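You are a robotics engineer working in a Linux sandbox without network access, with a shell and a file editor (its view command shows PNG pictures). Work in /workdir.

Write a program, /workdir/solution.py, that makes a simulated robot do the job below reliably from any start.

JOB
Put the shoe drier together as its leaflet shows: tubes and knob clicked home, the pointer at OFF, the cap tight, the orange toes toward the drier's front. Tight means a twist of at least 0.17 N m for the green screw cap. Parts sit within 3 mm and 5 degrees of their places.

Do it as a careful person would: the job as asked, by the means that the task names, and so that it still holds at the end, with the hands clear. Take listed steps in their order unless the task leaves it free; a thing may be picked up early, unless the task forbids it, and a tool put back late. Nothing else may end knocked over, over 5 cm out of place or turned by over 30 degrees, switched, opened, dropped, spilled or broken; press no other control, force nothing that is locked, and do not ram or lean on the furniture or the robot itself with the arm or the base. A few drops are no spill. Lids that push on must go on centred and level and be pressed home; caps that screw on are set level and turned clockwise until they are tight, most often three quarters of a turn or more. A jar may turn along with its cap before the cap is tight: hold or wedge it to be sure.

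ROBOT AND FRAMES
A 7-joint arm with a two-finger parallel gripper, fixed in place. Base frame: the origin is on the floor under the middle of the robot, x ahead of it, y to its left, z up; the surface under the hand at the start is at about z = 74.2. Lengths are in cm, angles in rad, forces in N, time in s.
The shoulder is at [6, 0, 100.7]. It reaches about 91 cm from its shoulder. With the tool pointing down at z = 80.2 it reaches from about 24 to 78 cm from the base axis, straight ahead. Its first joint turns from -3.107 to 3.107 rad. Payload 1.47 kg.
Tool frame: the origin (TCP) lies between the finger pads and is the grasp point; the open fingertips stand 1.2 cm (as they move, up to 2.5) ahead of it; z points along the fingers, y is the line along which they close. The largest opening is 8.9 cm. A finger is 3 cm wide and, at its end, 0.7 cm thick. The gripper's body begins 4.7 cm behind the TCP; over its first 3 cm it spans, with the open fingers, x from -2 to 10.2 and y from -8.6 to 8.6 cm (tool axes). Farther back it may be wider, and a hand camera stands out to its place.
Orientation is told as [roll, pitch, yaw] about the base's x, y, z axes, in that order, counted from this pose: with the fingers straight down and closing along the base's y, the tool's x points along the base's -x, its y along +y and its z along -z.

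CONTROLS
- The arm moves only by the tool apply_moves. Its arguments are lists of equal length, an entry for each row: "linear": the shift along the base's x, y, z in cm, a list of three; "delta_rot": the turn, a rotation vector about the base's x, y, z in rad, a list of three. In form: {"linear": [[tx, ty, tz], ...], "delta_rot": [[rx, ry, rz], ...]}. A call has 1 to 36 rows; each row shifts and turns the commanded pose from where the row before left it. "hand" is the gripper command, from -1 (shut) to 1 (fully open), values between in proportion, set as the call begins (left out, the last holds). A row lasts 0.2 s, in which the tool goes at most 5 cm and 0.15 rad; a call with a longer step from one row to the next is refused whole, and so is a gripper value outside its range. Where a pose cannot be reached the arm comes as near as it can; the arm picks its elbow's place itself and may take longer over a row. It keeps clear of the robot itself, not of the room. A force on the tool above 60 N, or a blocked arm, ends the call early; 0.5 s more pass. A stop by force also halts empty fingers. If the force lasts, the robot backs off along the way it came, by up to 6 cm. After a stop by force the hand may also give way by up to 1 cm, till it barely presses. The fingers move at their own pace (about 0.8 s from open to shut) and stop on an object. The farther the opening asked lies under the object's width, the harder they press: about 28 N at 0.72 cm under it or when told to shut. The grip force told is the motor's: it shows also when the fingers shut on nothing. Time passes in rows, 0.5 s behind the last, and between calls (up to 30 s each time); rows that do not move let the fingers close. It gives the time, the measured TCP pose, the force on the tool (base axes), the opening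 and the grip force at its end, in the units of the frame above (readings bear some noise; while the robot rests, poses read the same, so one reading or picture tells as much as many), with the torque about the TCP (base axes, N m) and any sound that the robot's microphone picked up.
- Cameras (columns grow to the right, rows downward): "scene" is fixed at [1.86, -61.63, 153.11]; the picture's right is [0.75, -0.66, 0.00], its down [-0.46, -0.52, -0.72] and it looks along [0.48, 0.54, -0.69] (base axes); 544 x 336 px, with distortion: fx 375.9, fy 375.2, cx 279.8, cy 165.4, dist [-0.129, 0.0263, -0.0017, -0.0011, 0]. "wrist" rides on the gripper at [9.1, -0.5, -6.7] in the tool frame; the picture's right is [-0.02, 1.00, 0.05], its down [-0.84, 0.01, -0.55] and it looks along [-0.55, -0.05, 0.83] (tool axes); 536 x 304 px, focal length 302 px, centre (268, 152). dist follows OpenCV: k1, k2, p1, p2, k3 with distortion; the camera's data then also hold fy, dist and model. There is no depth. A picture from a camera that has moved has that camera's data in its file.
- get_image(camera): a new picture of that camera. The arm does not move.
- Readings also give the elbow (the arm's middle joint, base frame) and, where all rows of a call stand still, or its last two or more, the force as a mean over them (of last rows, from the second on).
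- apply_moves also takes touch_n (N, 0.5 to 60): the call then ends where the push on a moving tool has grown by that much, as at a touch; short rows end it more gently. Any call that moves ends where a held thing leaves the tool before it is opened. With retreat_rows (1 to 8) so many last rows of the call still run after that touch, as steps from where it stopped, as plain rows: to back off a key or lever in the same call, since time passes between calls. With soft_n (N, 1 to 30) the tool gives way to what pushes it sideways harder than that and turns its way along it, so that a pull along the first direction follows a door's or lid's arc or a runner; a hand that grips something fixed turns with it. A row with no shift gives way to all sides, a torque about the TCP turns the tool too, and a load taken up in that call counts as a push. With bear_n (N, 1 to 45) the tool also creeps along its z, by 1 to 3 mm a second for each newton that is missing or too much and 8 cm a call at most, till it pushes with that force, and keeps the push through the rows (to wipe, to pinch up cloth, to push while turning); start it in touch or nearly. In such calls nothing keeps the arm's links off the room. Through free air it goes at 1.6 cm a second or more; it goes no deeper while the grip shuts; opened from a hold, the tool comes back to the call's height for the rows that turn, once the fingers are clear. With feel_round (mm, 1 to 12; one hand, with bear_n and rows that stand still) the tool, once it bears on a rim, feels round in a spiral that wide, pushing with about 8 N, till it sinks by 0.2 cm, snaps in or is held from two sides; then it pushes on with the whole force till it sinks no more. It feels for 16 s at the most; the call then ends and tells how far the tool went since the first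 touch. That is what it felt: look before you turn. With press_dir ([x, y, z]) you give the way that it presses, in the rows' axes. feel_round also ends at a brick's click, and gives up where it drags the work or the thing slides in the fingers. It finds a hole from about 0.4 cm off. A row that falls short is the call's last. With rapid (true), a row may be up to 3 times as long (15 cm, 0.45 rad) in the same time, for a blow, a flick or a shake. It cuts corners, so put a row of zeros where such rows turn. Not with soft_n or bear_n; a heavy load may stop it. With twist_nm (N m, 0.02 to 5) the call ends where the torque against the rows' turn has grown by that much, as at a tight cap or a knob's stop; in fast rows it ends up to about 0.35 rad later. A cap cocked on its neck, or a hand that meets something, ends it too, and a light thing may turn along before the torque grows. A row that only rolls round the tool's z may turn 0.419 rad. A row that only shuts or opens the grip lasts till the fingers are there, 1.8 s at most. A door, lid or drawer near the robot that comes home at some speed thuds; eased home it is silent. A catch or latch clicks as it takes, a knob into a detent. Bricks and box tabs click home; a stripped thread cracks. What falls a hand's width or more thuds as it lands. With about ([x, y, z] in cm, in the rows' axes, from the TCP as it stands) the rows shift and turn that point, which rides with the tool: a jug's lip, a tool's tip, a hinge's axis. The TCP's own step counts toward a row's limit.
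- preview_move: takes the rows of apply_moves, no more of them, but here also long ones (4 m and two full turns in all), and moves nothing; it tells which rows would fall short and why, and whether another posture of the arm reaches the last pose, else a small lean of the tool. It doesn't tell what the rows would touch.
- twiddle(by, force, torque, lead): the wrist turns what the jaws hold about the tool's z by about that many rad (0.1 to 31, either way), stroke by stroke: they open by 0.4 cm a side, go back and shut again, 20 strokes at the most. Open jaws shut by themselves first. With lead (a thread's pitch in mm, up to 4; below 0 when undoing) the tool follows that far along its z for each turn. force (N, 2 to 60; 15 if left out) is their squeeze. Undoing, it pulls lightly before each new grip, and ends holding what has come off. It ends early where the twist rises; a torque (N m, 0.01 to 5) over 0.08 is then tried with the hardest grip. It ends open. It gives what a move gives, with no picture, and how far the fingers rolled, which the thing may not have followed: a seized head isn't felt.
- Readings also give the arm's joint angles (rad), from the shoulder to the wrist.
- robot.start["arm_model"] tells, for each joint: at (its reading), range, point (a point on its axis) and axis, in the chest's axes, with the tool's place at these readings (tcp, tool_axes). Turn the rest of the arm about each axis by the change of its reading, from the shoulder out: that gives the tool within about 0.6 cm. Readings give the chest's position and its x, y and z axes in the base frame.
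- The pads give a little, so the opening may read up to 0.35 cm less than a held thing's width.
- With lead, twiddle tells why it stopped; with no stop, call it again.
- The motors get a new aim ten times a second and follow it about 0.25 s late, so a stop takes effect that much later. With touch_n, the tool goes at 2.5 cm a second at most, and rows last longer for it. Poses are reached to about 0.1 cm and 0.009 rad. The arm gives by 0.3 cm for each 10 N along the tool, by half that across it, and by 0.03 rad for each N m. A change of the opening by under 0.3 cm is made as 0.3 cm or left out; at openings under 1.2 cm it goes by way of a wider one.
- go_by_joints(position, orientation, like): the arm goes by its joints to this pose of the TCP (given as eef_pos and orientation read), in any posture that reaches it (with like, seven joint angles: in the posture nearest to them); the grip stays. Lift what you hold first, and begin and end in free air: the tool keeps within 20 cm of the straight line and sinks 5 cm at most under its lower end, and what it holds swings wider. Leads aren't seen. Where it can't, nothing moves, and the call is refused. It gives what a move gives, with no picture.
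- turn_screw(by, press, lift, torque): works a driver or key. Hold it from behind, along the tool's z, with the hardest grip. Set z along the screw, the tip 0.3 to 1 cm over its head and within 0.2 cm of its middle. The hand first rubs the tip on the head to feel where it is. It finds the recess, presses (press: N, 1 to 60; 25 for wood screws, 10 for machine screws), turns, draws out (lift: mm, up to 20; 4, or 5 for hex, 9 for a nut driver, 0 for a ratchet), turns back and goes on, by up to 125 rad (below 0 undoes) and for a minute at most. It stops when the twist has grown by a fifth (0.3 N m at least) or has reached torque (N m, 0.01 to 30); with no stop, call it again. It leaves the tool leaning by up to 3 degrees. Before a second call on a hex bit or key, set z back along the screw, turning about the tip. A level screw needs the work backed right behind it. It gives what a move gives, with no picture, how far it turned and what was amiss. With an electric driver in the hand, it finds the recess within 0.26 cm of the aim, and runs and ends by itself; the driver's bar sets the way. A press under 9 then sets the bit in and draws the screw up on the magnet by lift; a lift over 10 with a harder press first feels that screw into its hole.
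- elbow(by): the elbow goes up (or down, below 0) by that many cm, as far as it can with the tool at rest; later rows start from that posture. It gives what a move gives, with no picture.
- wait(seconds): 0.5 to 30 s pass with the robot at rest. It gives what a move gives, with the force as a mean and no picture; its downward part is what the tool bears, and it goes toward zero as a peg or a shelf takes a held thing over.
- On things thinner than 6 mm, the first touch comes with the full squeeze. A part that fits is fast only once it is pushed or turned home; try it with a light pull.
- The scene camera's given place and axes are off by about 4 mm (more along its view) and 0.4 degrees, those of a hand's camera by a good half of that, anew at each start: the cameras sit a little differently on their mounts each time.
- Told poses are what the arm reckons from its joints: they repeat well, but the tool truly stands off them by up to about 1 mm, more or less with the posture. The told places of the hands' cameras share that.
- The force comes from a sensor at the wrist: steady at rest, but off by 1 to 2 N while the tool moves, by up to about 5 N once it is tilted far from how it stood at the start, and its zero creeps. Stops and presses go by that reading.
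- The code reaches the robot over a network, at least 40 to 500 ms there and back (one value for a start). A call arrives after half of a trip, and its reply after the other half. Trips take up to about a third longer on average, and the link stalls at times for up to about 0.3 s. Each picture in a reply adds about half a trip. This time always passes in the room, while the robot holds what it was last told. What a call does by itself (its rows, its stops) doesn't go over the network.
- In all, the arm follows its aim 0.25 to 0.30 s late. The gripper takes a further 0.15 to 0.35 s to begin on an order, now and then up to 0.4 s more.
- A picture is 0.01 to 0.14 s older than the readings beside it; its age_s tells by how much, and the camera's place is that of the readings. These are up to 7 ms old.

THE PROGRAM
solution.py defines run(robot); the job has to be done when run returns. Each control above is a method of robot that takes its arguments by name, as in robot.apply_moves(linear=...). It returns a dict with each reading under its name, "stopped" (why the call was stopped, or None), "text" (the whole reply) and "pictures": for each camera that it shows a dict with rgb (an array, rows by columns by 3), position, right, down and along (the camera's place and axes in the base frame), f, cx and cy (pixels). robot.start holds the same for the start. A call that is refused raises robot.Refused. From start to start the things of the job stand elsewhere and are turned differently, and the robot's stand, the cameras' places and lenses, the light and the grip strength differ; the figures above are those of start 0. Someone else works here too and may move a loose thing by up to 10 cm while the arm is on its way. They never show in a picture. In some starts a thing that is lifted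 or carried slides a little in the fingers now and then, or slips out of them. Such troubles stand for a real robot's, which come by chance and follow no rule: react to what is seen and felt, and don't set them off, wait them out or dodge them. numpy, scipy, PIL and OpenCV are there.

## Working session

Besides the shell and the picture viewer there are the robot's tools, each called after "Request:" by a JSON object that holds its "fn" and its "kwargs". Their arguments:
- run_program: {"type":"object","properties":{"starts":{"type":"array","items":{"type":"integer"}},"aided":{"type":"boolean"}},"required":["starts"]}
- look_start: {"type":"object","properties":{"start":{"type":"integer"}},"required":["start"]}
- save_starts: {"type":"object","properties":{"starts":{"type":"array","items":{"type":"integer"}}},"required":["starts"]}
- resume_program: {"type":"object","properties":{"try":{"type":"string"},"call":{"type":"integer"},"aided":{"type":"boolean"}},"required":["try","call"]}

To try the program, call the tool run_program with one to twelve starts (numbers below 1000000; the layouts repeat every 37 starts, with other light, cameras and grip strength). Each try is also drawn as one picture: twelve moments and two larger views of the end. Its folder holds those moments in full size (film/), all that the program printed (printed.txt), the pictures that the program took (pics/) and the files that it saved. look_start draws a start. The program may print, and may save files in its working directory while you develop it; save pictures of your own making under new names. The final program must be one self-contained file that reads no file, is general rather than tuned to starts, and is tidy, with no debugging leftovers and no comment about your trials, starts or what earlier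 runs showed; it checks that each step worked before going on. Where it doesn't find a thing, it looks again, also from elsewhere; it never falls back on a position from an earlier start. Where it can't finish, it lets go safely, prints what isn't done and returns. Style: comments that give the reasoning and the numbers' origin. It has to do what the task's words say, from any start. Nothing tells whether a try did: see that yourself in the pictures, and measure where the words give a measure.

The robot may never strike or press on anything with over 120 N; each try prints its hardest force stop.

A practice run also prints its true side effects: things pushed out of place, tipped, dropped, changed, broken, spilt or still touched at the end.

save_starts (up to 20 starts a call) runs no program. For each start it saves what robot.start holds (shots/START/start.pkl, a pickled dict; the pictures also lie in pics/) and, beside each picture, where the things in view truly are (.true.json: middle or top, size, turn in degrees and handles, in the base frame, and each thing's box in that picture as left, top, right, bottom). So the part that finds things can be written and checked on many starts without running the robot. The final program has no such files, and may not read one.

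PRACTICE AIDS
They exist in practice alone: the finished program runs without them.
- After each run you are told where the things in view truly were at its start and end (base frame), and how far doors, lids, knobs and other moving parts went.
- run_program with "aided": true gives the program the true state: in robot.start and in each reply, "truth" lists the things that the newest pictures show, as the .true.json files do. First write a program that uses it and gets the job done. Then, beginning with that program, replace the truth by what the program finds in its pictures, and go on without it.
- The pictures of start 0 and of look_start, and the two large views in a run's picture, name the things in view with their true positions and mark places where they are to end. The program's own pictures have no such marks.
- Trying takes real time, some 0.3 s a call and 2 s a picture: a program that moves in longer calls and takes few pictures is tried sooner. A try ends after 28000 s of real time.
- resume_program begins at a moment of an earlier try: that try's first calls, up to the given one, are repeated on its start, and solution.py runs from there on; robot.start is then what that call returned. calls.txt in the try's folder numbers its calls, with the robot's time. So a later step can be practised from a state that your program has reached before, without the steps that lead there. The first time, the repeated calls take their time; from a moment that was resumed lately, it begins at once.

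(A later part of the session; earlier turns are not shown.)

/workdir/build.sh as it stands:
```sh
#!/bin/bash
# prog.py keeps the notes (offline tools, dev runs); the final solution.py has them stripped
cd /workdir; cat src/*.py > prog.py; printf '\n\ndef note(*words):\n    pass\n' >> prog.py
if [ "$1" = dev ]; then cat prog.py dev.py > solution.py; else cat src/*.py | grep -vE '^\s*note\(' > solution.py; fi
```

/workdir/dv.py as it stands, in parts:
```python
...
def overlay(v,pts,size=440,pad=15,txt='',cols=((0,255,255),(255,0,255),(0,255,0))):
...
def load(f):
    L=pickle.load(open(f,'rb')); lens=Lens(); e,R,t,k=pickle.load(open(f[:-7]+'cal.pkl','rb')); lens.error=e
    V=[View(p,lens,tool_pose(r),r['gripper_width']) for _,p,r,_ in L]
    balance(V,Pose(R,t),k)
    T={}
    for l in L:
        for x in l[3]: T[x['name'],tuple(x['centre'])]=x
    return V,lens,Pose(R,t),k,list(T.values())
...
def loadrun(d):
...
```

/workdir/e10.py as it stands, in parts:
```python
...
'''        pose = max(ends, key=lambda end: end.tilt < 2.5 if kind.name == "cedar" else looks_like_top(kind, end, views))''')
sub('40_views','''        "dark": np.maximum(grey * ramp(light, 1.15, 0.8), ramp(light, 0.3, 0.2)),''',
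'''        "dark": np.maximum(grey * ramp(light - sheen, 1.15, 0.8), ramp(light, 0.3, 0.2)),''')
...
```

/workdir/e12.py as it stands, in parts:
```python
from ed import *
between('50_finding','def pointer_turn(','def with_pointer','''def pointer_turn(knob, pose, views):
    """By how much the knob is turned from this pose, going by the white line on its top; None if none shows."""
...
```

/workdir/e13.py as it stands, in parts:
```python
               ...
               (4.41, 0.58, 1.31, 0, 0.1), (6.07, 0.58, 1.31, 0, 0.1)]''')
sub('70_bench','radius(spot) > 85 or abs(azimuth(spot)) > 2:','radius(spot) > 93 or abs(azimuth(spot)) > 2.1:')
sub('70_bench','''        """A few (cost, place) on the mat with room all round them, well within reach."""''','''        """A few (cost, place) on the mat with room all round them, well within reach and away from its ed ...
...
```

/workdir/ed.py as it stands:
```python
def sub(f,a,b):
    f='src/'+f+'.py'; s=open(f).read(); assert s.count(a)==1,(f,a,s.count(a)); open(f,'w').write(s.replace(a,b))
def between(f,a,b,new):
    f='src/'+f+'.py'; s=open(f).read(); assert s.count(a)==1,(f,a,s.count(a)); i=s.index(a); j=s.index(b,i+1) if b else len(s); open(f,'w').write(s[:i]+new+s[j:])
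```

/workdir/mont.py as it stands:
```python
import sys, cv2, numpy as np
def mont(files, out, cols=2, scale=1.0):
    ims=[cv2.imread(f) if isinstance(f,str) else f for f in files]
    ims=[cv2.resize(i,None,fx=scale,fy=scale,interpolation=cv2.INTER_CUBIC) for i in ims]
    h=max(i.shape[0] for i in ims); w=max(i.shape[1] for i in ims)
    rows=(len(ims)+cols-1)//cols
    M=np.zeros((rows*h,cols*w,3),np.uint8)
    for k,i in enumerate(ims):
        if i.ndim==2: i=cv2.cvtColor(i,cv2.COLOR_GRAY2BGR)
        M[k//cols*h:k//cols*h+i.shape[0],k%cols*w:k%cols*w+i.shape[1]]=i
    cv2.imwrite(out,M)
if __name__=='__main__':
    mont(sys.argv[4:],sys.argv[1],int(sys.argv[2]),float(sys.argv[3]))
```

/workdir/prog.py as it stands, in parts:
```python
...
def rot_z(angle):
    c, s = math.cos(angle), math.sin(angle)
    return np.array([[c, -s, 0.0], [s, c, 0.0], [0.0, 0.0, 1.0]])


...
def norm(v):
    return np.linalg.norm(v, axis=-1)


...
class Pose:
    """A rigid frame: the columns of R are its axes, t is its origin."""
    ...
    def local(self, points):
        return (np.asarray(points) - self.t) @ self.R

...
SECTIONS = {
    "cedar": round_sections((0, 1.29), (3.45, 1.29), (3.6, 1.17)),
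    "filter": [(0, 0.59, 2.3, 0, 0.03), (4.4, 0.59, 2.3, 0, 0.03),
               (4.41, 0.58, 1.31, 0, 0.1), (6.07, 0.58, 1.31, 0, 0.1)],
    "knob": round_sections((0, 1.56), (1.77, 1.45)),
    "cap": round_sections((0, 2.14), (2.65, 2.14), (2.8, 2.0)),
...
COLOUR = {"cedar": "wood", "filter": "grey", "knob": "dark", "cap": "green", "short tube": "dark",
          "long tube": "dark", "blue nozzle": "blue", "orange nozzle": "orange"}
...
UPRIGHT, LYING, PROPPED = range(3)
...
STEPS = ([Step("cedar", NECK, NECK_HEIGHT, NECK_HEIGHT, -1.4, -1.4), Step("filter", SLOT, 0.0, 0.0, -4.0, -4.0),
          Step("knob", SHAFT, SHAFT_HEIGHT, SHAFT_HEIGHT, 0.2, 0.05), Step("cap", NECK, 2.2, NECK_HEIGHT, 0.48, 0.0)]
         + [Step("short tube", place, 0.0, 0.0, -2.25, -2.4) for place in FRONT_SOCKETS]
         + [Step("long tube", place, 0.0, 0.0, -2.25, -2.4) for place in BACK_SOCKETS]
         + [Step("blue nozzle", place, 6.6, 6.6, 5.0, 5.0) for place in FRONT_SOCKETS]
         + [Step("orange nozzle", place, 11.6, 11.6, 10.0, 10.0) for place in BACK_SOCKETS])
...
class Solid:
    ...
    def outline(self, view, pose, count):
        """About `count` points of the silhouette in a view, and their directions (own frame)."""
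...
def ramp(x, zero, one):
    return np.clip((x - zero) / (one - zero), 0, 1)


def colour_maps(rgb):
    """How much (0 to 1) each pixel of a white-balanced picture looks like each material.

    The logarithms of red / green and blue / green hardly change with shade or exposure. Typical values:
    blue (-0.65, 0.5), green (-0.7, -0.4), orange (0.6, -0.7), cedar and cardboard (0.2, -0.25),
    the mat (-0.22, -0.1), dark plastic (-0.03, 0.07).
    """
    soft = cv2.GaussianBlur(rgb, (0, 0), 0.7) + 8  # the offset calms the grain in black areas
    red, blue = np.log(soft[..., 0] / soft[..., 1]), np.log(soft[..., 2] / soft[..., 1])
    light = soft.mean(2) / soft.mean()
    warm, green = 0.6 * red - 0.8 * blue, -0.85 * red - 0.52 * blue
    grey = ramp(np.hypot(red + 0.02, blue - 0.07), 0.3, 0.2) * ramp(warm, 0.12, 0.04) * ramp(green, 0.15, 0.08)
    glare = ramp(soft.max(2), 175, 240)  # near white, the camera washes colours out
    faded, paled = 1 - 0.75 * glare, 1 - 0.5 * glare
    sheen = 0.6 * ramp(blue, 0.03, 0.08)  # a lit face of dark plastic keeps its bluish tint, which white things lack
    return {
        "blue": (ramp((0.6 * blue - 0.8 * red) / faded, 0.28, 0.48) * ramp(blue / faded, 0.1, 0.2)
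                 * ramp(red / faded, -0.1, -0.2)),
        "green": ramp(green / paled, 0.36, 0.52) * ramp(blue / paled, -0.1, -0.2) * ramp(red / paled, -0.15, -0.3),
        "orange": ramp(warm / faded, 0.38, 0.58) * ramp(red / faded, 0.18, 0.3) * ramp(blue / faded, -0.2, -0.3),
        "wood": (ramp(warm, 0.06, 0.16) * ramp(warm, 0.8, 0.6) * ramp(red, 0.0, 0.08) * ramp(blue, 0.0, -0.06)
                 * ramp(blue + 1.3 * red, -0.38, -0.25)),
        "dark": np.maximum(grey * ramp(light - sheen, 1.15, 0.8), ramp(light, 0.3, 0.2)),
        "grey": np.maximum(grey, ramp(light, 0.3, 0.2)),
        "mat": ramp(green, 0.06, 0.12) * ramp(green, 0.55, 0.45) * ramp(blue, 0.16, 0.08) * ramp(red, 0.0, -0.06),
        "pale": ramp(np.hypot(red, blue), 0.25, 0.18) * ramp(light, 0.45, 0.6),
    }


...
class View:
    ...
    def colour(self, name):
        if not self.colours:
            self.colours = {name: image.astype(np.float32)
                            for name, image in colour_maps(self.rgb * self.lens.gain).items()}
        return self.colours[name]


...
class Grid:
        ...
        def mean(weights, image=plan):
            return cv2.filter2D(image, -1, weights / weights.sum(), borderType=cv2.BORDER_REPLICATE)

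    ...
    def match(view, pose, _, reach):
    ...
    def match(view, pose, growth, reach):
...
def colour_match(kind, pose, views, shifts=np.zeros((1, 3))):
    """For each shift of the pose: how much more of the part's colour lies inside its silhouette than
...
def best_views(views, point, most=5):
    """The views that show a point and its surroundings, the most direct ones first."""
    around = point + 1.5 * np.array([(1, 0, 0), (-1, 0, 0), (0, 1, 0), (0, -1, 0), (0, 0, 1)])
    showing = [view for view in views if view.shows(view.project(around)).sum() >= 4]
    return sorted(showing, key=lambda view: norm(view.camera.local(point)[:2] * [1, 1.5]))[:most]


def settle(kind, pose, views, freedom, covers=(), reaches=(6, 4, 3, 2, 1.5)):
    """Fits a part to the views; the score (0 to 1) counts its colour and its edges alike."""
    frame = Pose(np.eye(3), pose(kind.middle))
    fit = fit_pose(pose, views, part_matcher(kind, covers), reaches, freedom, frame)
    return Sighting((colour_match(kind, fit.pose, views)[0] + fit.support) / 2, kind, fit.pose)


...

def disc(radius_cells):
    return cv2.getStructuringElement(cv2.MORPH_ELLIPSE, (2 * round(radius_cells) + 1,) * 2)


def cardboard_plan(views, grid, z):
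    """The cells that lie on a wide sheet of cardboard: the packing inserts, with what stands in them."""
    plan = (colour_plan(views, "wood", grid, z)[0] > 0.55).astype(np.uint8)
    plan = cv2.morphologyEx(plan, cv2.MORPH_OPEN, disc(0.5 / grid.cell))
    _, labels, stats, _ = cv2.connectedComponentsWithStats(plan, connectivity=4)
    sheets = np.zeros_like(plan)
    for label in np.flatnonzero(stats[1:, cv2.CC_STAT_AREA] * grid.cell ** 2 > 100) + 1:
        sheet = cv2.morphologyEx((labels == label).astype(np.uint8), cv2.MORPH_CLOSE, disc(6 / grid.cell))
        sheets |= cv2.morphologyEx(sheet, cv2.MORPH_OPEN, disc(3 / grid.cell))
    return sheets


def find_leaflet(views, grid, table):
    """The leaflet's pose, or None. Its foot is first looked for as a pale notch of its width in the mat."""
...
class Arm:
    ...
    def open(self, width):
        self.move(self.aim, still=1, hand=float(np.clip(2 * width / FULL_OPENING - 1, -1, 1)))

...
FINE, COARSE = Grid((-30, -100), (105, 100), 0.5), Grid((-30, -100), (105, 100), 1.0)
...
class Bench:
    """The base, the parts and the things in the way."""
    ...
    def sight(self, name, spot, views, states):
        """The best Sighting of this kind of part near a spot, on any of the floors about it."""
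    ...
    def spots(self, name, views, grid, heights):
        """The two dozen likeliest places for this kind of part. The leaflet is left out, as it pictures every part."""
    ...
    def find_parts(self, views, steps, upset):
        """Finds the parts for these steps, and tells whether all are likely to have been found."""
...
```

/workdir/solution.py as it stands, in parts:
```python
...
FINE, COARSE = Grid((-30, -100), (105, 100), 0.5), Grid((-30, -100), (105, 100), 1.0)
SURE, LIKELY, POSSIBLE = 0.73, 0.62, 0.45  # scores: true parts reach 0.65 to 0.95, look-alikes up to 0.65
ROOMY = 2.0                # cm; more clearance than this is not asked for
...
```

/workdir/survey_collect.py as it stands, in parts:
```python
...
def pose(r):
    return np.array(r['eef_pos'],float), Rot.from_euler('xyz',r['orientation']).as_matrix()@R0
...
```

```bash
cd /workdir && grep -nE "^# (DRAG|PLAN|inspect|TROUBLE|SPARE|scores|WRONG)" runs/030_start20/trace.txt | cut -c1-220; grep -E "^# stock" runs/030_start20/trace.txt | grep -oE "\('filter[^)]*\)"; grep -B12 -E "^# inspect" runs/030_start20/trace.txt | grep look | tr '\n' ' '; echo; grep -nE "^# (DRAG|PLAN|inspect|TROUBLE|SPARE|refit orange)" runs/030_start5/trace.txt | cut -c1-220 | tail -12
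```

```text
42:# scores [0.83  0.804 0.846 0.777 0.938 0.93  0.89  0.863 0.764 0.906 0.811 0.761]
44:# PLAN cedar True 0.226 0.000 0.000
81:# PLAN filter True 1.511 0.000 0.000
93:# WRONG [41.877 34.929 79.027] -0.775
100:# TROUBLE the base is no longer where it was seen
173:# scores [0.823 0.818 0.851 0.792 0.935 0.931 0.864 0.846 0.484 0.805 0.754]
204:# scores [0.838 0.825 0.863 0.826 0.933 0.926 0.864 0.837 0.492 0.871 0.753]
218:# inspect [] 4 [] [-6.556 68.937 78.842] [-0.101  0.031 -0.994]
219:# TROUBLE from close by, it is not where it seemed to be
268:# scores [0.819 0.76  0.81  0.809 0.933 0.932 0.906 0.802 0.481 0.872 0.751]
299:# scores [0.81  0.81  0.835 0.818 0.926 0.921 0.906 0.841 0.482 0.87  0.736]
309:# inspect [] 2 [] [79.485 14.101 72.693] [0.692 0.695 0.198]
310:# TROUBLE from close by, it is not where it seemed to be
359:# scores [0.82  0.8   0.801 0.798 0.943 0.93  0.869 0.865 0.813 0.741]
390:# scores [0.843 0.804 0.83  0.816 0.936 0.919 0.869 0.84  0.878 0.737]
392:# TROUBLE it is not to be seen
440:# scores [0.82  0.81  0.841 0.783 0.933 0.931 0.889 0.865 0.801 0.752]
471:# scores [0.835 0.819 0.85  0.802 0.932 0.932 0.887 0.841 0.859 0.752]
473:# TROUBLE it is not to be seen
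521:# scores [0.809 0.772 0.827 0.82  0.938 0.935 0.907 0.82  0.872 0.753]
552:# scores [0.81  0.802 0.843 0.819 0.94  0.93  0.909 0.853 0.861 0.739]
554:# TROUBLE it is not to be seen
602:# scores [0.816 0.796 0.807 0.803 0.939 0.925 0.884 0.875 0.814 0.738]
633:# scores [0.842 0.798 0.837 0.795 0.936 0.918 0.881 0.846 0.876 0.727]
635:# TROUBLE it is not to be seen
683:# scores [0.827 0.815 0.854 0.791 0.935 0.928 0.889 0.857 0.794 0.743]
714:# scores [0.847 0.822 0.857 0.816 0.936 0.922 0.891 0.823 0.461 0.868 0.745]
728:# inspect [] 4 [] [46.62  23.927 78.027] [-0.293  0.362  0.885]
729:# TROUBLE from close by, it is not where it seemed to be
('filter', [9.8, 51.1, 74.0], 0.0)
('filter', [-6.6, 68.9, 78.8], 3.0)
('filter', [79.5, 14.1, 72.7], 1.4)
('filter', [46.6, 23.9, 78.0], 0.5)
  175 look[66]   178 look[67]   181 look[68]   184 look[69]   258 look[102]   262 look[103]   266 look[104]   635 look[270]   638 look[271]   641 look[272]   644 look[273] 
688:# PLAN blue nozzle True 2.212 2.094 30.000
728:# PLAN orange nozzle True 0.217 0.000 0.000
734:# refit orange nozzle 0.902 [0.024 0.031 0.   ]
763:# PLAN orange nozzle True 0.528 0.000 0.000
769:# refit orange nozzle 0.058 [0.037 0.018 0.   ]
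770:# TROUBLE it is no longer where it was seen
832:# inspect [np.float64(0.8925976888302625)] 4 (array([20.882, 35.416, 75.031]), array([0.803, 0.52 , 0.291])) [20.869 35.434 75.031] [0.802 0.521 0.291]
833:# PLAN orange nozzle False 2.544 0.034 75.000
838:# refit orange nozzle 0.895 [0.084 0.042 0.   ]
863:# inspect [np.float64(0.9056882124341512)] 4 (array([32.389, 32.433, 73.702]), array([ 0., -0.,  1.])) [32.432 32.495 73.712] [0. 0. 1.]
864:# PLAN orange nozzle True 0.212 0.000 0.000
868:# refit orange nozzle 0.907 [-0.006  0.007 -0.   ]
```

```bash
cd /workdir && cat > t64.py <<'E'
from dv import *
R=loadrun('030_start20')
rs=[r for r in R if 85<r.n<172 and r.v.tool is not None and not r.held]
print([r.i for r in rs])
r=rs[-1]; b=Bench(r.base,r.k); V=[x.v for x in rs]
b.fitted[STEPS[0]]=STEPS[0].home
b.inserts=cardboard_plan(V,FINE,b.insert_top); b.leaflet=find_leaflet(V,COARSE,b.table)
k=b.kinds['filter']; true=Pose(rot_z(np.radians(42)),[31.5,22.9,b.table])
BV=best_views(V,true(k.middle)); print([V.index(v) for v in BV])
print('cm',colour_match(k,true,BV),[colour_match(k,true,[v]).round(2) for v in BV])
s=settle(k,true,BV,(1,1,.05,0,0,.3)); print(s.score,s.pose.t,np.degrees(s.pose.yaw))
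s=b.sight('filter',true(k.middle),V,[UPRIGHT]); print(s.score,s.pose and s.pose.t)
ims=[overlay(v,true(k.outline(v,true,60)[0]),300,25) for v in BV]
for v in BV:
    raw=v.raw; v.raw=np.dstack([(v.colour('grey')*255).astype(np.uint8)]*3); ims.append(overlay(v,true(k.outline(v,true,60)[0]),300,25)); v.raw=raw
mont(ims,'v/a.png',len(BV),1.0)
E
python3 t64.py; sed -n 726,771p runs/030_start5/trace.txt | cut -c1-150 | head -24
```

```text
[33, 34, 35, 36, 37, 38, 39, 40, 41, 42, 43, 44, 45, 46, 47, 48, 49, 50, 51, 52, 53, 54, 55, 56, 57, 58, 59, 60, 61, 62, 63, 64]
[12, 17, 13, 16, 31]
cm [0.324] [array([0.34]), array([0.33]), array([0.3]), array([0.35]), array([0.3])]
0.4117182049878538 [31.83  22.493 73.328] 29.638232255428974
0.39870935444380673 [31.819 22.451 73.333]
# base 0.996 246 [0.021 0.004] 0.003
# in seat 0.705
# PLAN orange nozzle True 0.217 0.000 0.000
  554 go_by {} t=1025.3 p=[48.99, 36.16, 98.64] o=[-0.009, 0.511, -0.637] F=[0.1, -1.0, 0.6] mF=None T=[0.12, -0.01, -0.06] w=3.09 j7=-2.073 ez=124.48
  555 go_by {} t=1028.8 p=[5.55, 66.84, 98.48] o=[-0.004, -0.002, -0.99] F=[-0.1, -0.9, 0.6] mF=None T=[0.14, -0.02, 0.0] w=3.09 j7=-0.56 ez=117.3  
  556 go_by {} t=1031.0 p=[5.55, 68.82, 85.6] o=[0.002, 0.0, -0.99] F=[-0.2, -0.8, 0.6] mF=None T=[0.12, -0.03, -0.01] w=3.09 j7=-0.565 ez=114.5  
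  557 apply {'hand': 0.4414492473110734} t=1032.8 p=[5.54, 68.82, 85.61] o=[0.002, 0.0, -0.99] F=[-0.2, -0.8, 0.6] mF=[-0.16, -0.85, 0.62] T=[0.12, -0
  558 look[130]
# refit orange nozzle 0.902 [0.024 0.031 0.   ]
  559 apply {} t=1034.3 p=[5.54, 68.87, 84.55] o=[0.002, 0.0, -0.979] F=[-0.2, -0.8, 0.5] mF=None T=[0.12, -0.02, -0.01] w=6.4 j7=-0.574 ez=114.2  
  560 apply {'touch_n': 6} t=1037.5 p=[5.55, 68.84, 79.98] o=[0.001, 0.0, -0.981] F=[0.0, -1.0, 0.6] mF=None T=[0.14, 0.0, 0.0] w=6.4 j7=-0.571 ez=113
  561 apply {'hand': -1.0} t=1039.9 p=[5.52, 68.84, 80.02] o=[0.001, -0.002, -0.981] F=[-0.1, -0.9, 0.6] mF=[-0.15, -0.92, 0.64] T=[0.14, -0.01, -0.02
# grip -0.014
  562 apply {} t=1041.3 p=[5.51, 68.82, 83.09] o=[0.001, -0.002, -0.981] F=[0.3, -0.9, 0.7] mF=None T=[0.14, 0.05, -0.01] w=4.2 j7=-0.567 ez=113.91  
  563 go_by {} t=1042.9 p=[5.49, 66.88, 99.68] o=[0.0, 0.0, -0.981] F=[0.2, -0.8, 0.2] mF=None T=[0.11, 0.03, -0.01] w=4.2 j7=-0.567 ez=116.9  
  564 go_by {} t=1044.6 p=[39.15, 50.26, 99.68] o=[0.0, 0.0, -2.196] F=[-0.1, -1.2, 0.0] mF=None T=[0.16, 0.0, -0.01] w=4.2 j7=0.045 ez=124.8  
  565 look[131]
# base 0.994 339 [-0.016 -0.007] -0.002
  566 apply {'touch_n': 3} t=1049.3 p=[39.15, 50.52, 97.29] o=[-0.002, 0.0, -2.196] F=[0.0, -1.2, 0.5] mF=None T=[0.19, 0.02, -0.01] w=4.2 j7=0.047 ez
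  567 look[132]
# base 0.991 334 [0.026 0.006] 0.000
  568 apply {} t=1050.9 p=[39.02, 50.44, 97.31] o=[0.007, 0.002, -2.204] F=[0.0, -1.1, 0.4] mF=None T=[0.17, 0.0, 0.01] w=4.2 j7=0.063 ez=124.7  
  569 apply {'touch_n': 2.5} t=1053.6 p=[39.01, 50.41, 96.69] o=[0.007, 0.002, -2.204] F=[-0.1, -1.2, 1.1] mF=None T=[0.16, 0.0, -0.01] w=4.2 j7=0.063
# touch 0.044
```

View /workdir/v/a.png

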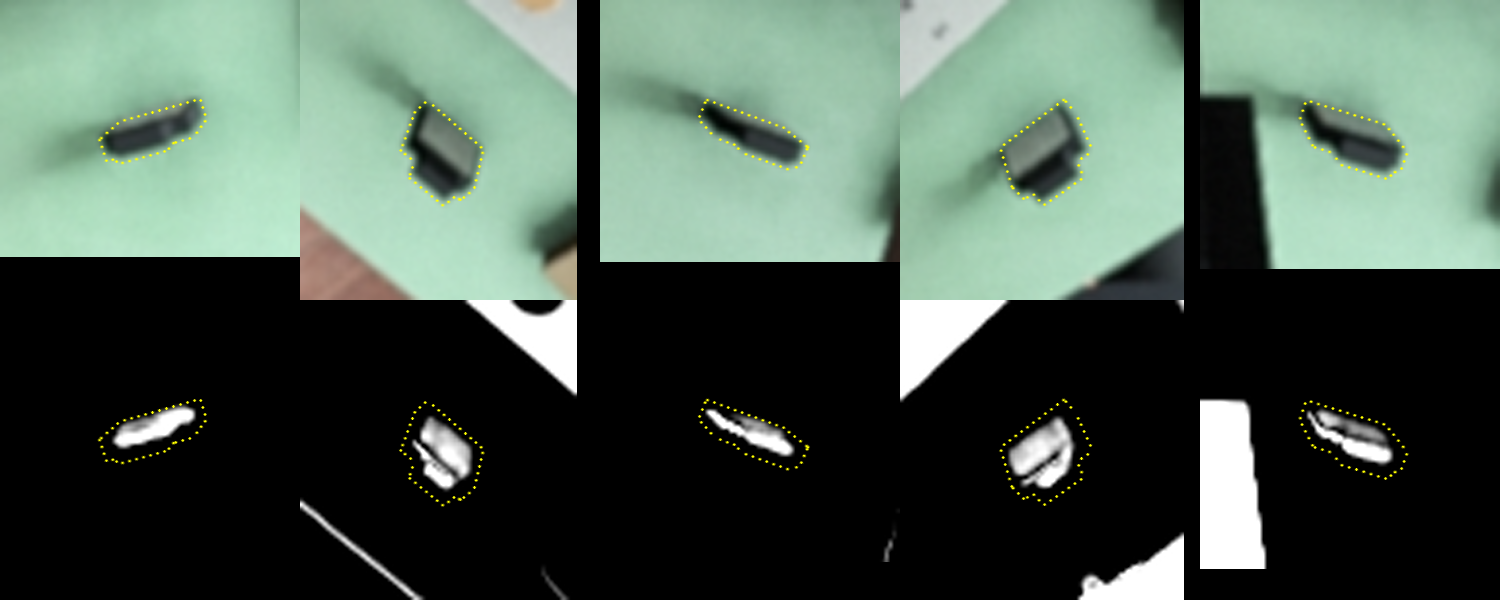

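```bash
cd /workdir && cat > t65.py <<'E'
# regression: first survey of each recorded run; scores and pose differences against what the run itself found
from dv import *
import prog
from multiprocessing import Pool
def one(d):
    R=loadrun(d); i=next(i for i,r in enumerate(R) if r.parts); r=R[i]; b=Bench(r.base,r.k); N=[]
    prog.note=lambda *w: N.append(w)
    t=time.process_time(); ok=b.find_parts([x.v for x in R[1:i] if x.v.tool is not None],STEPS,set()); t=time.process_time()-t
    sc=[w[1] for w in N if w[0]=='scores'][-1]
    dev=max(min((norm(p.t-q.t) for k2,q in b.loose if k2.name==k.name),default=99) for k,p in r.parts)
    return d,ok,dev,t,{k.name:s for (k,_),s in zip(b.loose,sc)}
if __name__=='__main__':
    D=[d[5:] for p in sys.argv[1:] for d in sorted(glob.glob('runs/%s*'%p))]
    with Pool(2) as p: O=p.map(one,D,1)
    print([(d,ok,round(dev,2)) for d,ok,dev,t,s in O if not ok or dev>.25],'cpu',np.mean([o[3] for o in O]))
    for n in SECTIONS: print(n,np.percentile([o[4].get(n,0) for o in O],[0,5,25,50,100]))
E
./build.sh dev; time python3 t65.py 018 019 022 028
```

```text
Still running in the background as job /tmp/bash_jobs.1000/92538976f199 (pid 13253).
```

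```bash
cd /workdir && grep -nE "^# (PLAN|TROUBLE|WRONG|SPARE)" runs/030_start5/trace.txt | cut -c1-120;  grep -E "^# stock" runs/030_start5/trace.txt | grep -oE "\('orange[^)]*\)"; python3 - <<'E'
import pickle
L=pickle.load(open('/workdir/runs/030_start5/log.pkl','rb'))
prev=None
for i,e in enumerate(L):
    for t in e['truth'] or []:
        if 'orange' in str(t.get('name','')) and t['centre'][1]<42:
            s=str({k:v for k,v in t.items() if k in('centre','yaw','tilt')})
            if s!=prev: print(i,e['n'],s, 'last seen', globals().get('ls'))
            prev=s; ls=(i,e['n'])
E
```

```text
44:# PLAN cedar True 0.231 0.000 0.000
82:# PLAN filter True 1.491 0.000 0.000
94:# WRONG [41.27 45.34 79.38] -0.627
100:# TROUBLE the base is no longer where it was seen
175:# PLAN filter True 2.115 0.000 0.000
219:# PLAN knob True 2.302 0.000 0.000
271:# PLAN cap True 0.103 0.000 0.000
364:# PLAN short tube True 0.067 0.000 0.000
374:# WRONG [41.25  45.348 79.38 ] -0.627
381:# TROUBLE the base is no longer where it was seen
455:# PLAN short tube True 0.098 0.000 0.000
518:# PLAN short tube True 0.362 0.000 0.000
563:# PLAN long tube True 0.283 0.000 0.000
609:# PLAN long tube True 0.302 0.000 0.000
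653:# PLAN blue nozzle True 0.301 0.000 0.000
688:# PLAN blue nozzle True 2.212 2.094 30.000
728:# PLAN orange nozzle True 0.217 0.000 0.000
763:# PLAN orange nozzle True 0.528 0.000 0.000
770:# TROUBLE it is no longer where it was seen
833:# PLAN orange nozzle False 2.544 0.034 75.000
864:# PLAN orange nozzle True 0.212 0.000 0.000
('orange nozzle', [30.7, 34.6, 73.7], 0.0)
('orange nozzle', [5.0, 69.6, 73.7], 0.0)
('orange nozzle', [30.7, 34.6, 73.7], 0.0)
('orange nozzle', [5.0, 69.6, 73.7], 0.0)
('orange nozzle', [5.0, 69.6, 73.7], 0.0)
('orange nozzle', [30.7, 34.6, 73.7], 0.0)
('orange nozzle', [20.9, 35.4, 75.0], 1.3)
0 1 {'centre': [31.9, 35.1, 77.7], 'yaw': 117.0, 'tilt': 0} last seen None
135 582 {'centre': [24.5, 37.7, 75.0], 'yaw': 123.0, 'tilt': 73} last seen (134, 577)
160 653 {'centre': [33.4, 31.7, 77.7], 'yaw': 49.0, 'tilt': 0} last seen (159, 639)
```

```bash
cd /workdir && sed -n 757,771p runs/030_start5/trace.txt | cut -c1-190
```

```text
# sink 0.022 [0.035 0.002] 11
  575 apply {'hand': 0.17178632596275878} t=1063.4 p=[38.54, 50.66, 95.15] o=[0.003, 0.021, -2.184] F=[-0.3, -1.0, 0.6] mF=[-0.26, -1.1, 0.61] T=[0.16, -0.04, -0.01] w=5.17 j7=0.052 ez=124.9
  576 apply {} t=1066.0 p=[38.49, 50.53, 99.56] o=[0.003, 0.021, -2.184] F=[-0.1, -1.2, 0.3] mF=None T=[0.19, -0.02, 0.0] w=5.17 j7=0.052 ez=125.19  
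  577 look[134]
# base 0.962 384 [0.006 0.024] -0.000
# in seat 0.824
# PLAN orange nozzle True 0.528 0.000 0.000
  578 go_by {} t=1068.2 p=[38.51, 50.45, 103.62] o=[0.004, 0.023, -2.184] F=[-0.2, -1.2, 0.3] mF=None T=[0.18, -0.04, 0.0] w=5.17 j7=0.052 ez=125.19  
  579 go_by {} t=1072.2 p=[31.58, 34.95, 103.56] o=[0.005, 0.0, 0.469] F=[-0.2, -1.1, 0.6] mF=None T=[0.17, -0.03, 0.0] w=5.17 j7=-2.681 ez=130.49  
  580 go_by {} t=1073.8 p=[31.55, 34.98, 85.46] o=[0.004, 0.002, 0.468] F=[0.1, -1.1, 0.6] mF=None T=[0.17, 0.01, 0.01] w=5.17 j7=-2.672 ez=129.7  
  581 apply {'hand': 0.4414492473110734} t=1075.5 p=[31.55, 35.01, 85.43] o=[0.003, 0.002, 0.476] F=[-0.1, -1.1, 0.4] mF=[-0.12, -1.1, 0.45] T=[0.16, -0.02, -0.01] w=6.36 j7=-2.681 ez=129.71
  582 look[135]
# refit orange nozzle 0.058 [0.037 0.018 0.   ]
# TROUBLE it is no longer where it was seen
  583 go_by {} t=1077.4 p=[31.53, 34.96, 97.5] o=[-0.003, -0.004, 0.468] F=[-0.1, -0.9, 0.5] mF=None T=[0.13, -0.02, -0.01] w=6.36 j7=-2.674 ez=130.41  
```

```bash
cat /tmp/bash_jobs.1000/92538976f199/std{out,err}
```

```text
[] cpu 32.47962371525
cedar [0.775 0.824 0.884 0.916 0.968]
filter [0.686 0.734 0.799 0.827 0.906]
knob [0.766 0.785 0.825 0.851 0.907]
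cap [0.826 0.839 0.907 0.933 0.964]
short tube [0.656 0.779 0.827 0.856 0.911]
long tube [0.745 0.791 0.827 0.855 0.905]
blue nozzle [0.778 0.842 0.884 0.915 0.957]
orange nozzle [0.787 0.856 0.897 0.918 0.953]

real	13m44.171s
user	26m56.730s
sys	0m5.753s
```

```bash
cd /workdir && cat > e.py <<'E'
from ed import *
sub('40_views','''    return {
        "blue":''','''    dark = np.maximum(grey * ramp(light - sheen, 1.15, 0.8), ramp(light, 0.3, 0.2))
    # Blur tints a dark thing's border with the colour of bright ground. Its true edge is halfway up in brightness.
    low, high = cv2.erode(light, disc(3)), cv2.dilate(light, disc(3))
    border = cv2.dilate(dark, disc(3)) * ramp((light - low) / (high - low + 1e-3), 0.65, 0.4) * ramp(high / low, 1.2, 1.5)
    return {
        "blue":''')
sub('40_views','''        "dark": np.maximum(grey * ramp(light - sheen, 1.15, 0.8), ramp(light, 0.3, 0.2)),
        "grey": np.maximum(grey, ramp(light, 0.3, 0.2)),
''','''        "dark": np.maximum(dark, border),
        "grey": np.max([grey, dark, border], axis=0),
''')
between('50_finding','def disc(radius_cells)','def cardboard_plan','')
sub('40_views','def colour_maps(rgb):','''def disc(cells):
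    return cv2.getStructuringElement(cv2.MORPH_ELLIPSE, (2 * round(cells) + 1,) * 2)


def colour_maps(rgb):''')
E
python3 e.py; ./build.sh dev; python3 t64.py
```

```text
[33, 34, 35, 36, 37, 38, 39, 40, 41, 42, 43, 44, 45, 46, 47, 48, 49, 50, 51, 52, 53, 54, 55, 56, 57, 58, 59, 60, 61, 62, 63, 64]
[12, 17, 13, 16, 31]
cm [0.625] [array([0.65]), array([0.63]), array([0.64]), array([0.6]), array([0.61])]
0.7824643628001002 [31.585 23.129 73.316] 39.73333484357633
0.7809235914211384 [31.585 23.125 73.318]
```

View /workdir/v/a.png

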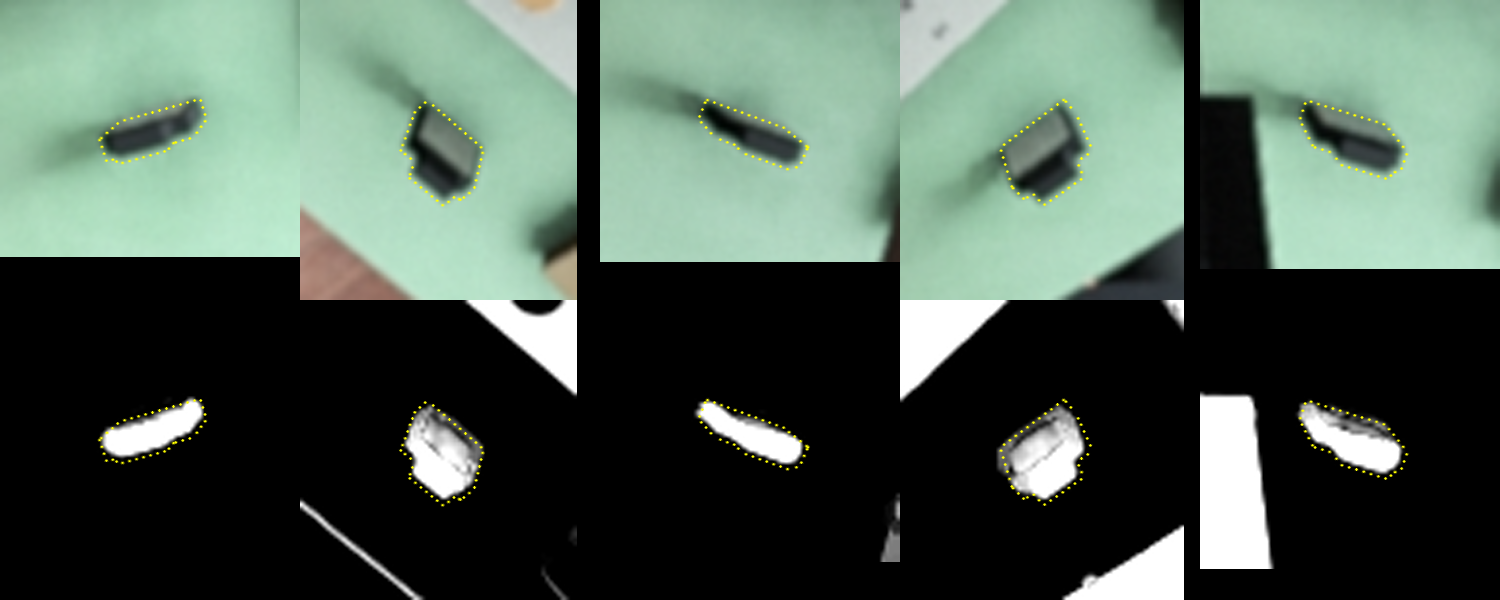

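```bash
cd /workdir && python3 - <<'E'
s=open('t65.py').read()
s=s.replace("    return d,ok,dev,t,{k.name:s for (k,_),s in zip(b.loose,sc)}","""    V=[x.v for x in R[1:i] if x.v.tool is not None]
    alike={n:max([b.sight(n,s,V,[UPRIGHT]).score for s in b.spots(n,V,FINE,[2.8,5.6])],default=0) for n in ('filter','knob')}
    return d,ok,dev,t,{k.name:s for (k,_),s in zip(b.loose,sc)},alike""")
s+="    for n in ('filter','knob'): print('alike',n,np.percentile([o[5][n] for o in O],[50,90,100]),'margin',min(o[4].get(n,0)-o[5][n] for o in O))\n"
open('t65.py','w').write(s)
E
cp prog.py /tmp/prog_snapshot.py; time python3 t65.py 018 019 022 028
```

```text
Still running in the background as job /tmp/bash_jobs.1000/dfd2d79a42bc (pid 13442).
```

```bash
cat /tmp/bash_jobs.1000/dfd2d79a42bc/std{out,err} | tail -20
```

```text
Traceback (most recent call last):
  File "/workdir/t65.py", line 17, in <module>
    print([(d,ok,round(dev,2)) for d,ok,dev,t,s in O if not ok or dev>.25],'cpu',np.mean([o[3] for o in O]))
                                   ^^^^^^^^^^^^
ValueError: too many values to unpack (expected 5)

real	16m0.798s
user	31m4.890s
sys	0m4.979s
```

```bash
cd /workdir && sed -i 's/for d,ok,dev,t,s in O/for d,ok,dev,t,s,_ in O/' t65.py && python3 t65.py 028_start145 028_start146 && time python3 t65.py 018 019 022 028
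```

```text
[] cpu 28.805700854
cedar [0.917 0.918 0.924 0.931 0.945]
filter [0.866 0.866 0.867 0.868 0.87 ]
knob [0.906 0.907 0.912 0.918 0.931]
cap [0.931 0.933 0.939 0.946 0.96 ]
short tube [0.826 0.827 0.828 0.829 0.831]
long tube [0.843 0.844 0.851 0.859 0.876]
blue nozzle [0.931 0.931 0.932 0.934 0.938]
orange nozzle [0.925 0.926 0.931 0.936 0.946]
alike filter [0.503 0.533 0.54 ] margin 0.33006612788682665
alike knob [0.652 0.653 0.653] margin 0.2525574123415193
Still running in the background as job /tmp/bash_jobs.1000/e3c5552ef8f2 (pid 13714).
```

```bash
cat /tmp/bash_jobs.1000/e3c5552ef8f2/stdout | tail -11
```

```text
[] cpu 33.230205537145835
cedar [0.775 0.824 0.884 0.916 0.968]
filter [0.766 0.807 0.852 0.866 0.907]
knob [0.858 0.88  0.904 0.918 0.944]
cap [0.826 0.839 0.907 0.933 0.964]
short tube [0.677 0.772 0.831 0.849 0.916]
long tube [0.725 0.769 0.822 0.842 0.895]
blue nozzle [0.778 0.842 0.884 0.915 0.957]
orange nozzle [0.787 0.856 0.897 0.918 0.953]
alike filter [0.463 0.541 0.615] margin 0.24900534311078992
alike knob [0.626 0.654 0.705] margin 0.2068866259857831
```

```bash
cd /workdir && cat > t66.py <<'E'
# recovery surveys: the upset kind's true score and its best look-alike (upright or lying)
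from dv import *
import prog,re
from multiprocessing import Pool
def cases():
    for d in sorted(sum((glob.glob('runs/%s*'%p) for p in ('018','019','022','028','030')),[])):
        T=open(d+'/trace.txt').read().split('\n'); P=[l.split(':')[0] for l in open(d+'/printed.txt')]; n=0; j=0; a=None
        for l in T:
            m=re.match(r'  (\d+) ',l)
            if m: n=int(m[1])
            if l.startswith('# TROUBLE'): a=n; name=P[j]; j+=1
            if l.startswith('# stock') and a:
                if COLOUR.get(name) in('dark','grey') and j<3: yield d[5:],name,a,n
                a=None
def one(c):
    d,name,a,n=c; R=loadrun(d); r=next(x for x in R if x.n>n); b=Bench(r.base,r.k); V=[x.v for x in R if a<x.n<=n and not x.held]; N=[]
    prog.note=lambda *w: N.append(w)
    for s in STEPS:
        if any(k.name==s.name and norm(r.base.local(p.t)[:2]-np.array(s.place)*r.k)<0.5 for k,p in r.parts): b.fitted[s]=s.home
    b.find_parts(V,[s for s in STEPS if s not in b.fitted],{name}); sc=[w[1] for w in N if w[0]=='scores'][-1]
    al=max((b.sight(name,s,V,[UPRIGHT,LYING]) for s in b.spots(name,V,FINE,[1,2.8,5.6,7.2])[:14]),key=lambda s:s.score)
    return d,name,[(round(s,2),p.t.round(0).tolist(),round(p.tilt,1)) for (k,p),s in zip(b.loose,sc) if k.name==name],'alike',round(al.score,2),al.pose and (al.pose.t.round(0).tolist(),round(al.pose.tilt,1))
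if __name__=='__main__':
    with Pool(2) as p:
        for o in p.imap(one,list(cases())): print(str(o).replace('np.float64',''),flush=True)
E
time python3 t66.py
```

```text
('018_start111', 'knob', [((0.86), [41.0, -30.0, 76.0], 0.0)], 'alike', (0.39), ([30.0, -55.0, 76.0], 1.6))
('019_start128', 'filter', [((0.83), [26.0, 35.0, 74.0], 0.0)], 'alike', (0.5), ([82.0, 41.0, 76.0], 1.7))
('019_start128', 'filter', [((0.84), [26.0, 35.0, 74.0], 0.0)], 'alike', (0.51), ([83.0, 40.0, 80.0], 3.1))
('019_start131', 'knob', [((0.91), [19.0, 46.0, 75.0], 0.0)], 'alike', (0.35), ([15.0, -11.0, 74.0], 3.1))
('019_start133', 'knob', [((0.92), [42.0, -15.0, 77.0], 0.0)], 'alike', (0.38), ([81.0, -54.0, 79.0], 1.6))
('022_start139', 'knob', [((0.86), [67.0, 7.0, 76.0], 0.0)], 'alike', (0.34), ([82.0, -14.0, 75.0], 2.7))
('028_start151', 'knob', [((0.93), [40.0, -28.0, 75.0], 0.0)], 'alike', (0.44), ([50.0, -77.0, 74.0], 1.5))
('030_start11', 'filter', [((0.85), [35.0, 53.0, 74.0], 0.0)], 'alike', (0.52), ([71.0, 33.0, 81.0], 3.1))
('030_start11', 'short tube', [((0.86), [39.0, 53.0, 75.0], 0.0), ((0.85), [57.0, 37.0, 75.0], 0.0)], 'alike', (0.49), ([20.0, -3.0, 75.0], 1.5))
('030_start20', 'filter', [((0.78), [32.0, 23.0, 73.0], 0.0)], 'alike', (0.47), ([-9.0, 68.0, 76.0], 1.6))
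('030_start20', 'filter', [((0.76), [32.0, 23.0, 73.0], 0.0)], 'alike', (0.48), ([80.0, 14.0, 73.0], 1.4))
('030_start22', 'filter', [((0.87), [41.0, 5.0, 75.0], 0.0)], 'alike', (0.47), ([82.0, -54.0, 77.0], 1.4))
('030_start22', 'short tube', [((0.9), [53.0, -20.0, 76.0], 0.0), ((0.82), [41.0, 15.0, 75.0], 0.0)], 'alike', (0.46), ([25.0, 94.0, 77.0], 1.6))
('030_start5', 'filter', [((0.87), [-2.0, 59.0, 74.0], 0.0)], 'alike', (0.5), ([89.0, 28.0, 73.0], 1.5))
('030_start5', 'short tube', [((0.83), [31.0, 61.0, 74.0], 0.0), ((0.69), [21.0, 32.0, 74.0], 0.0)], 'alike', (0.48), ([-30.0, 71.0, 74.0], 1.4))
real	7m41.297s
user	14m6.243s
sys	0m3.220s
```

```bash
cd /workdir && cat > e.py <<'E'
from ed import *
sub('70_bench','true parts reach 0.65 to 0.95, look-alikes up to 0.65','true parts reach 0.68 to 0.97, look-alikes seldom 0.6')
sub('40_views','''    border = cv2.dilate(dark, disc(3)) * ramp((light - low) / (high - low + 1e-3), 0.65, 0.4) * ramp(high / low, 1.2, 1.5)
''','''    dark_side = ramp((light - low) / (high - low + 1e-3), 0.65, 0.4) * ramp(high / low, 1.2, 1.5)
    border = cv2.dilate(dark, disc(3)) * dark_side
''')
E
python3 e.py; ./build.sh; awk 'length>120{print FILENAME": "FNR}' solution.py; ./build.sh dev
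```

```text
(no output)
```

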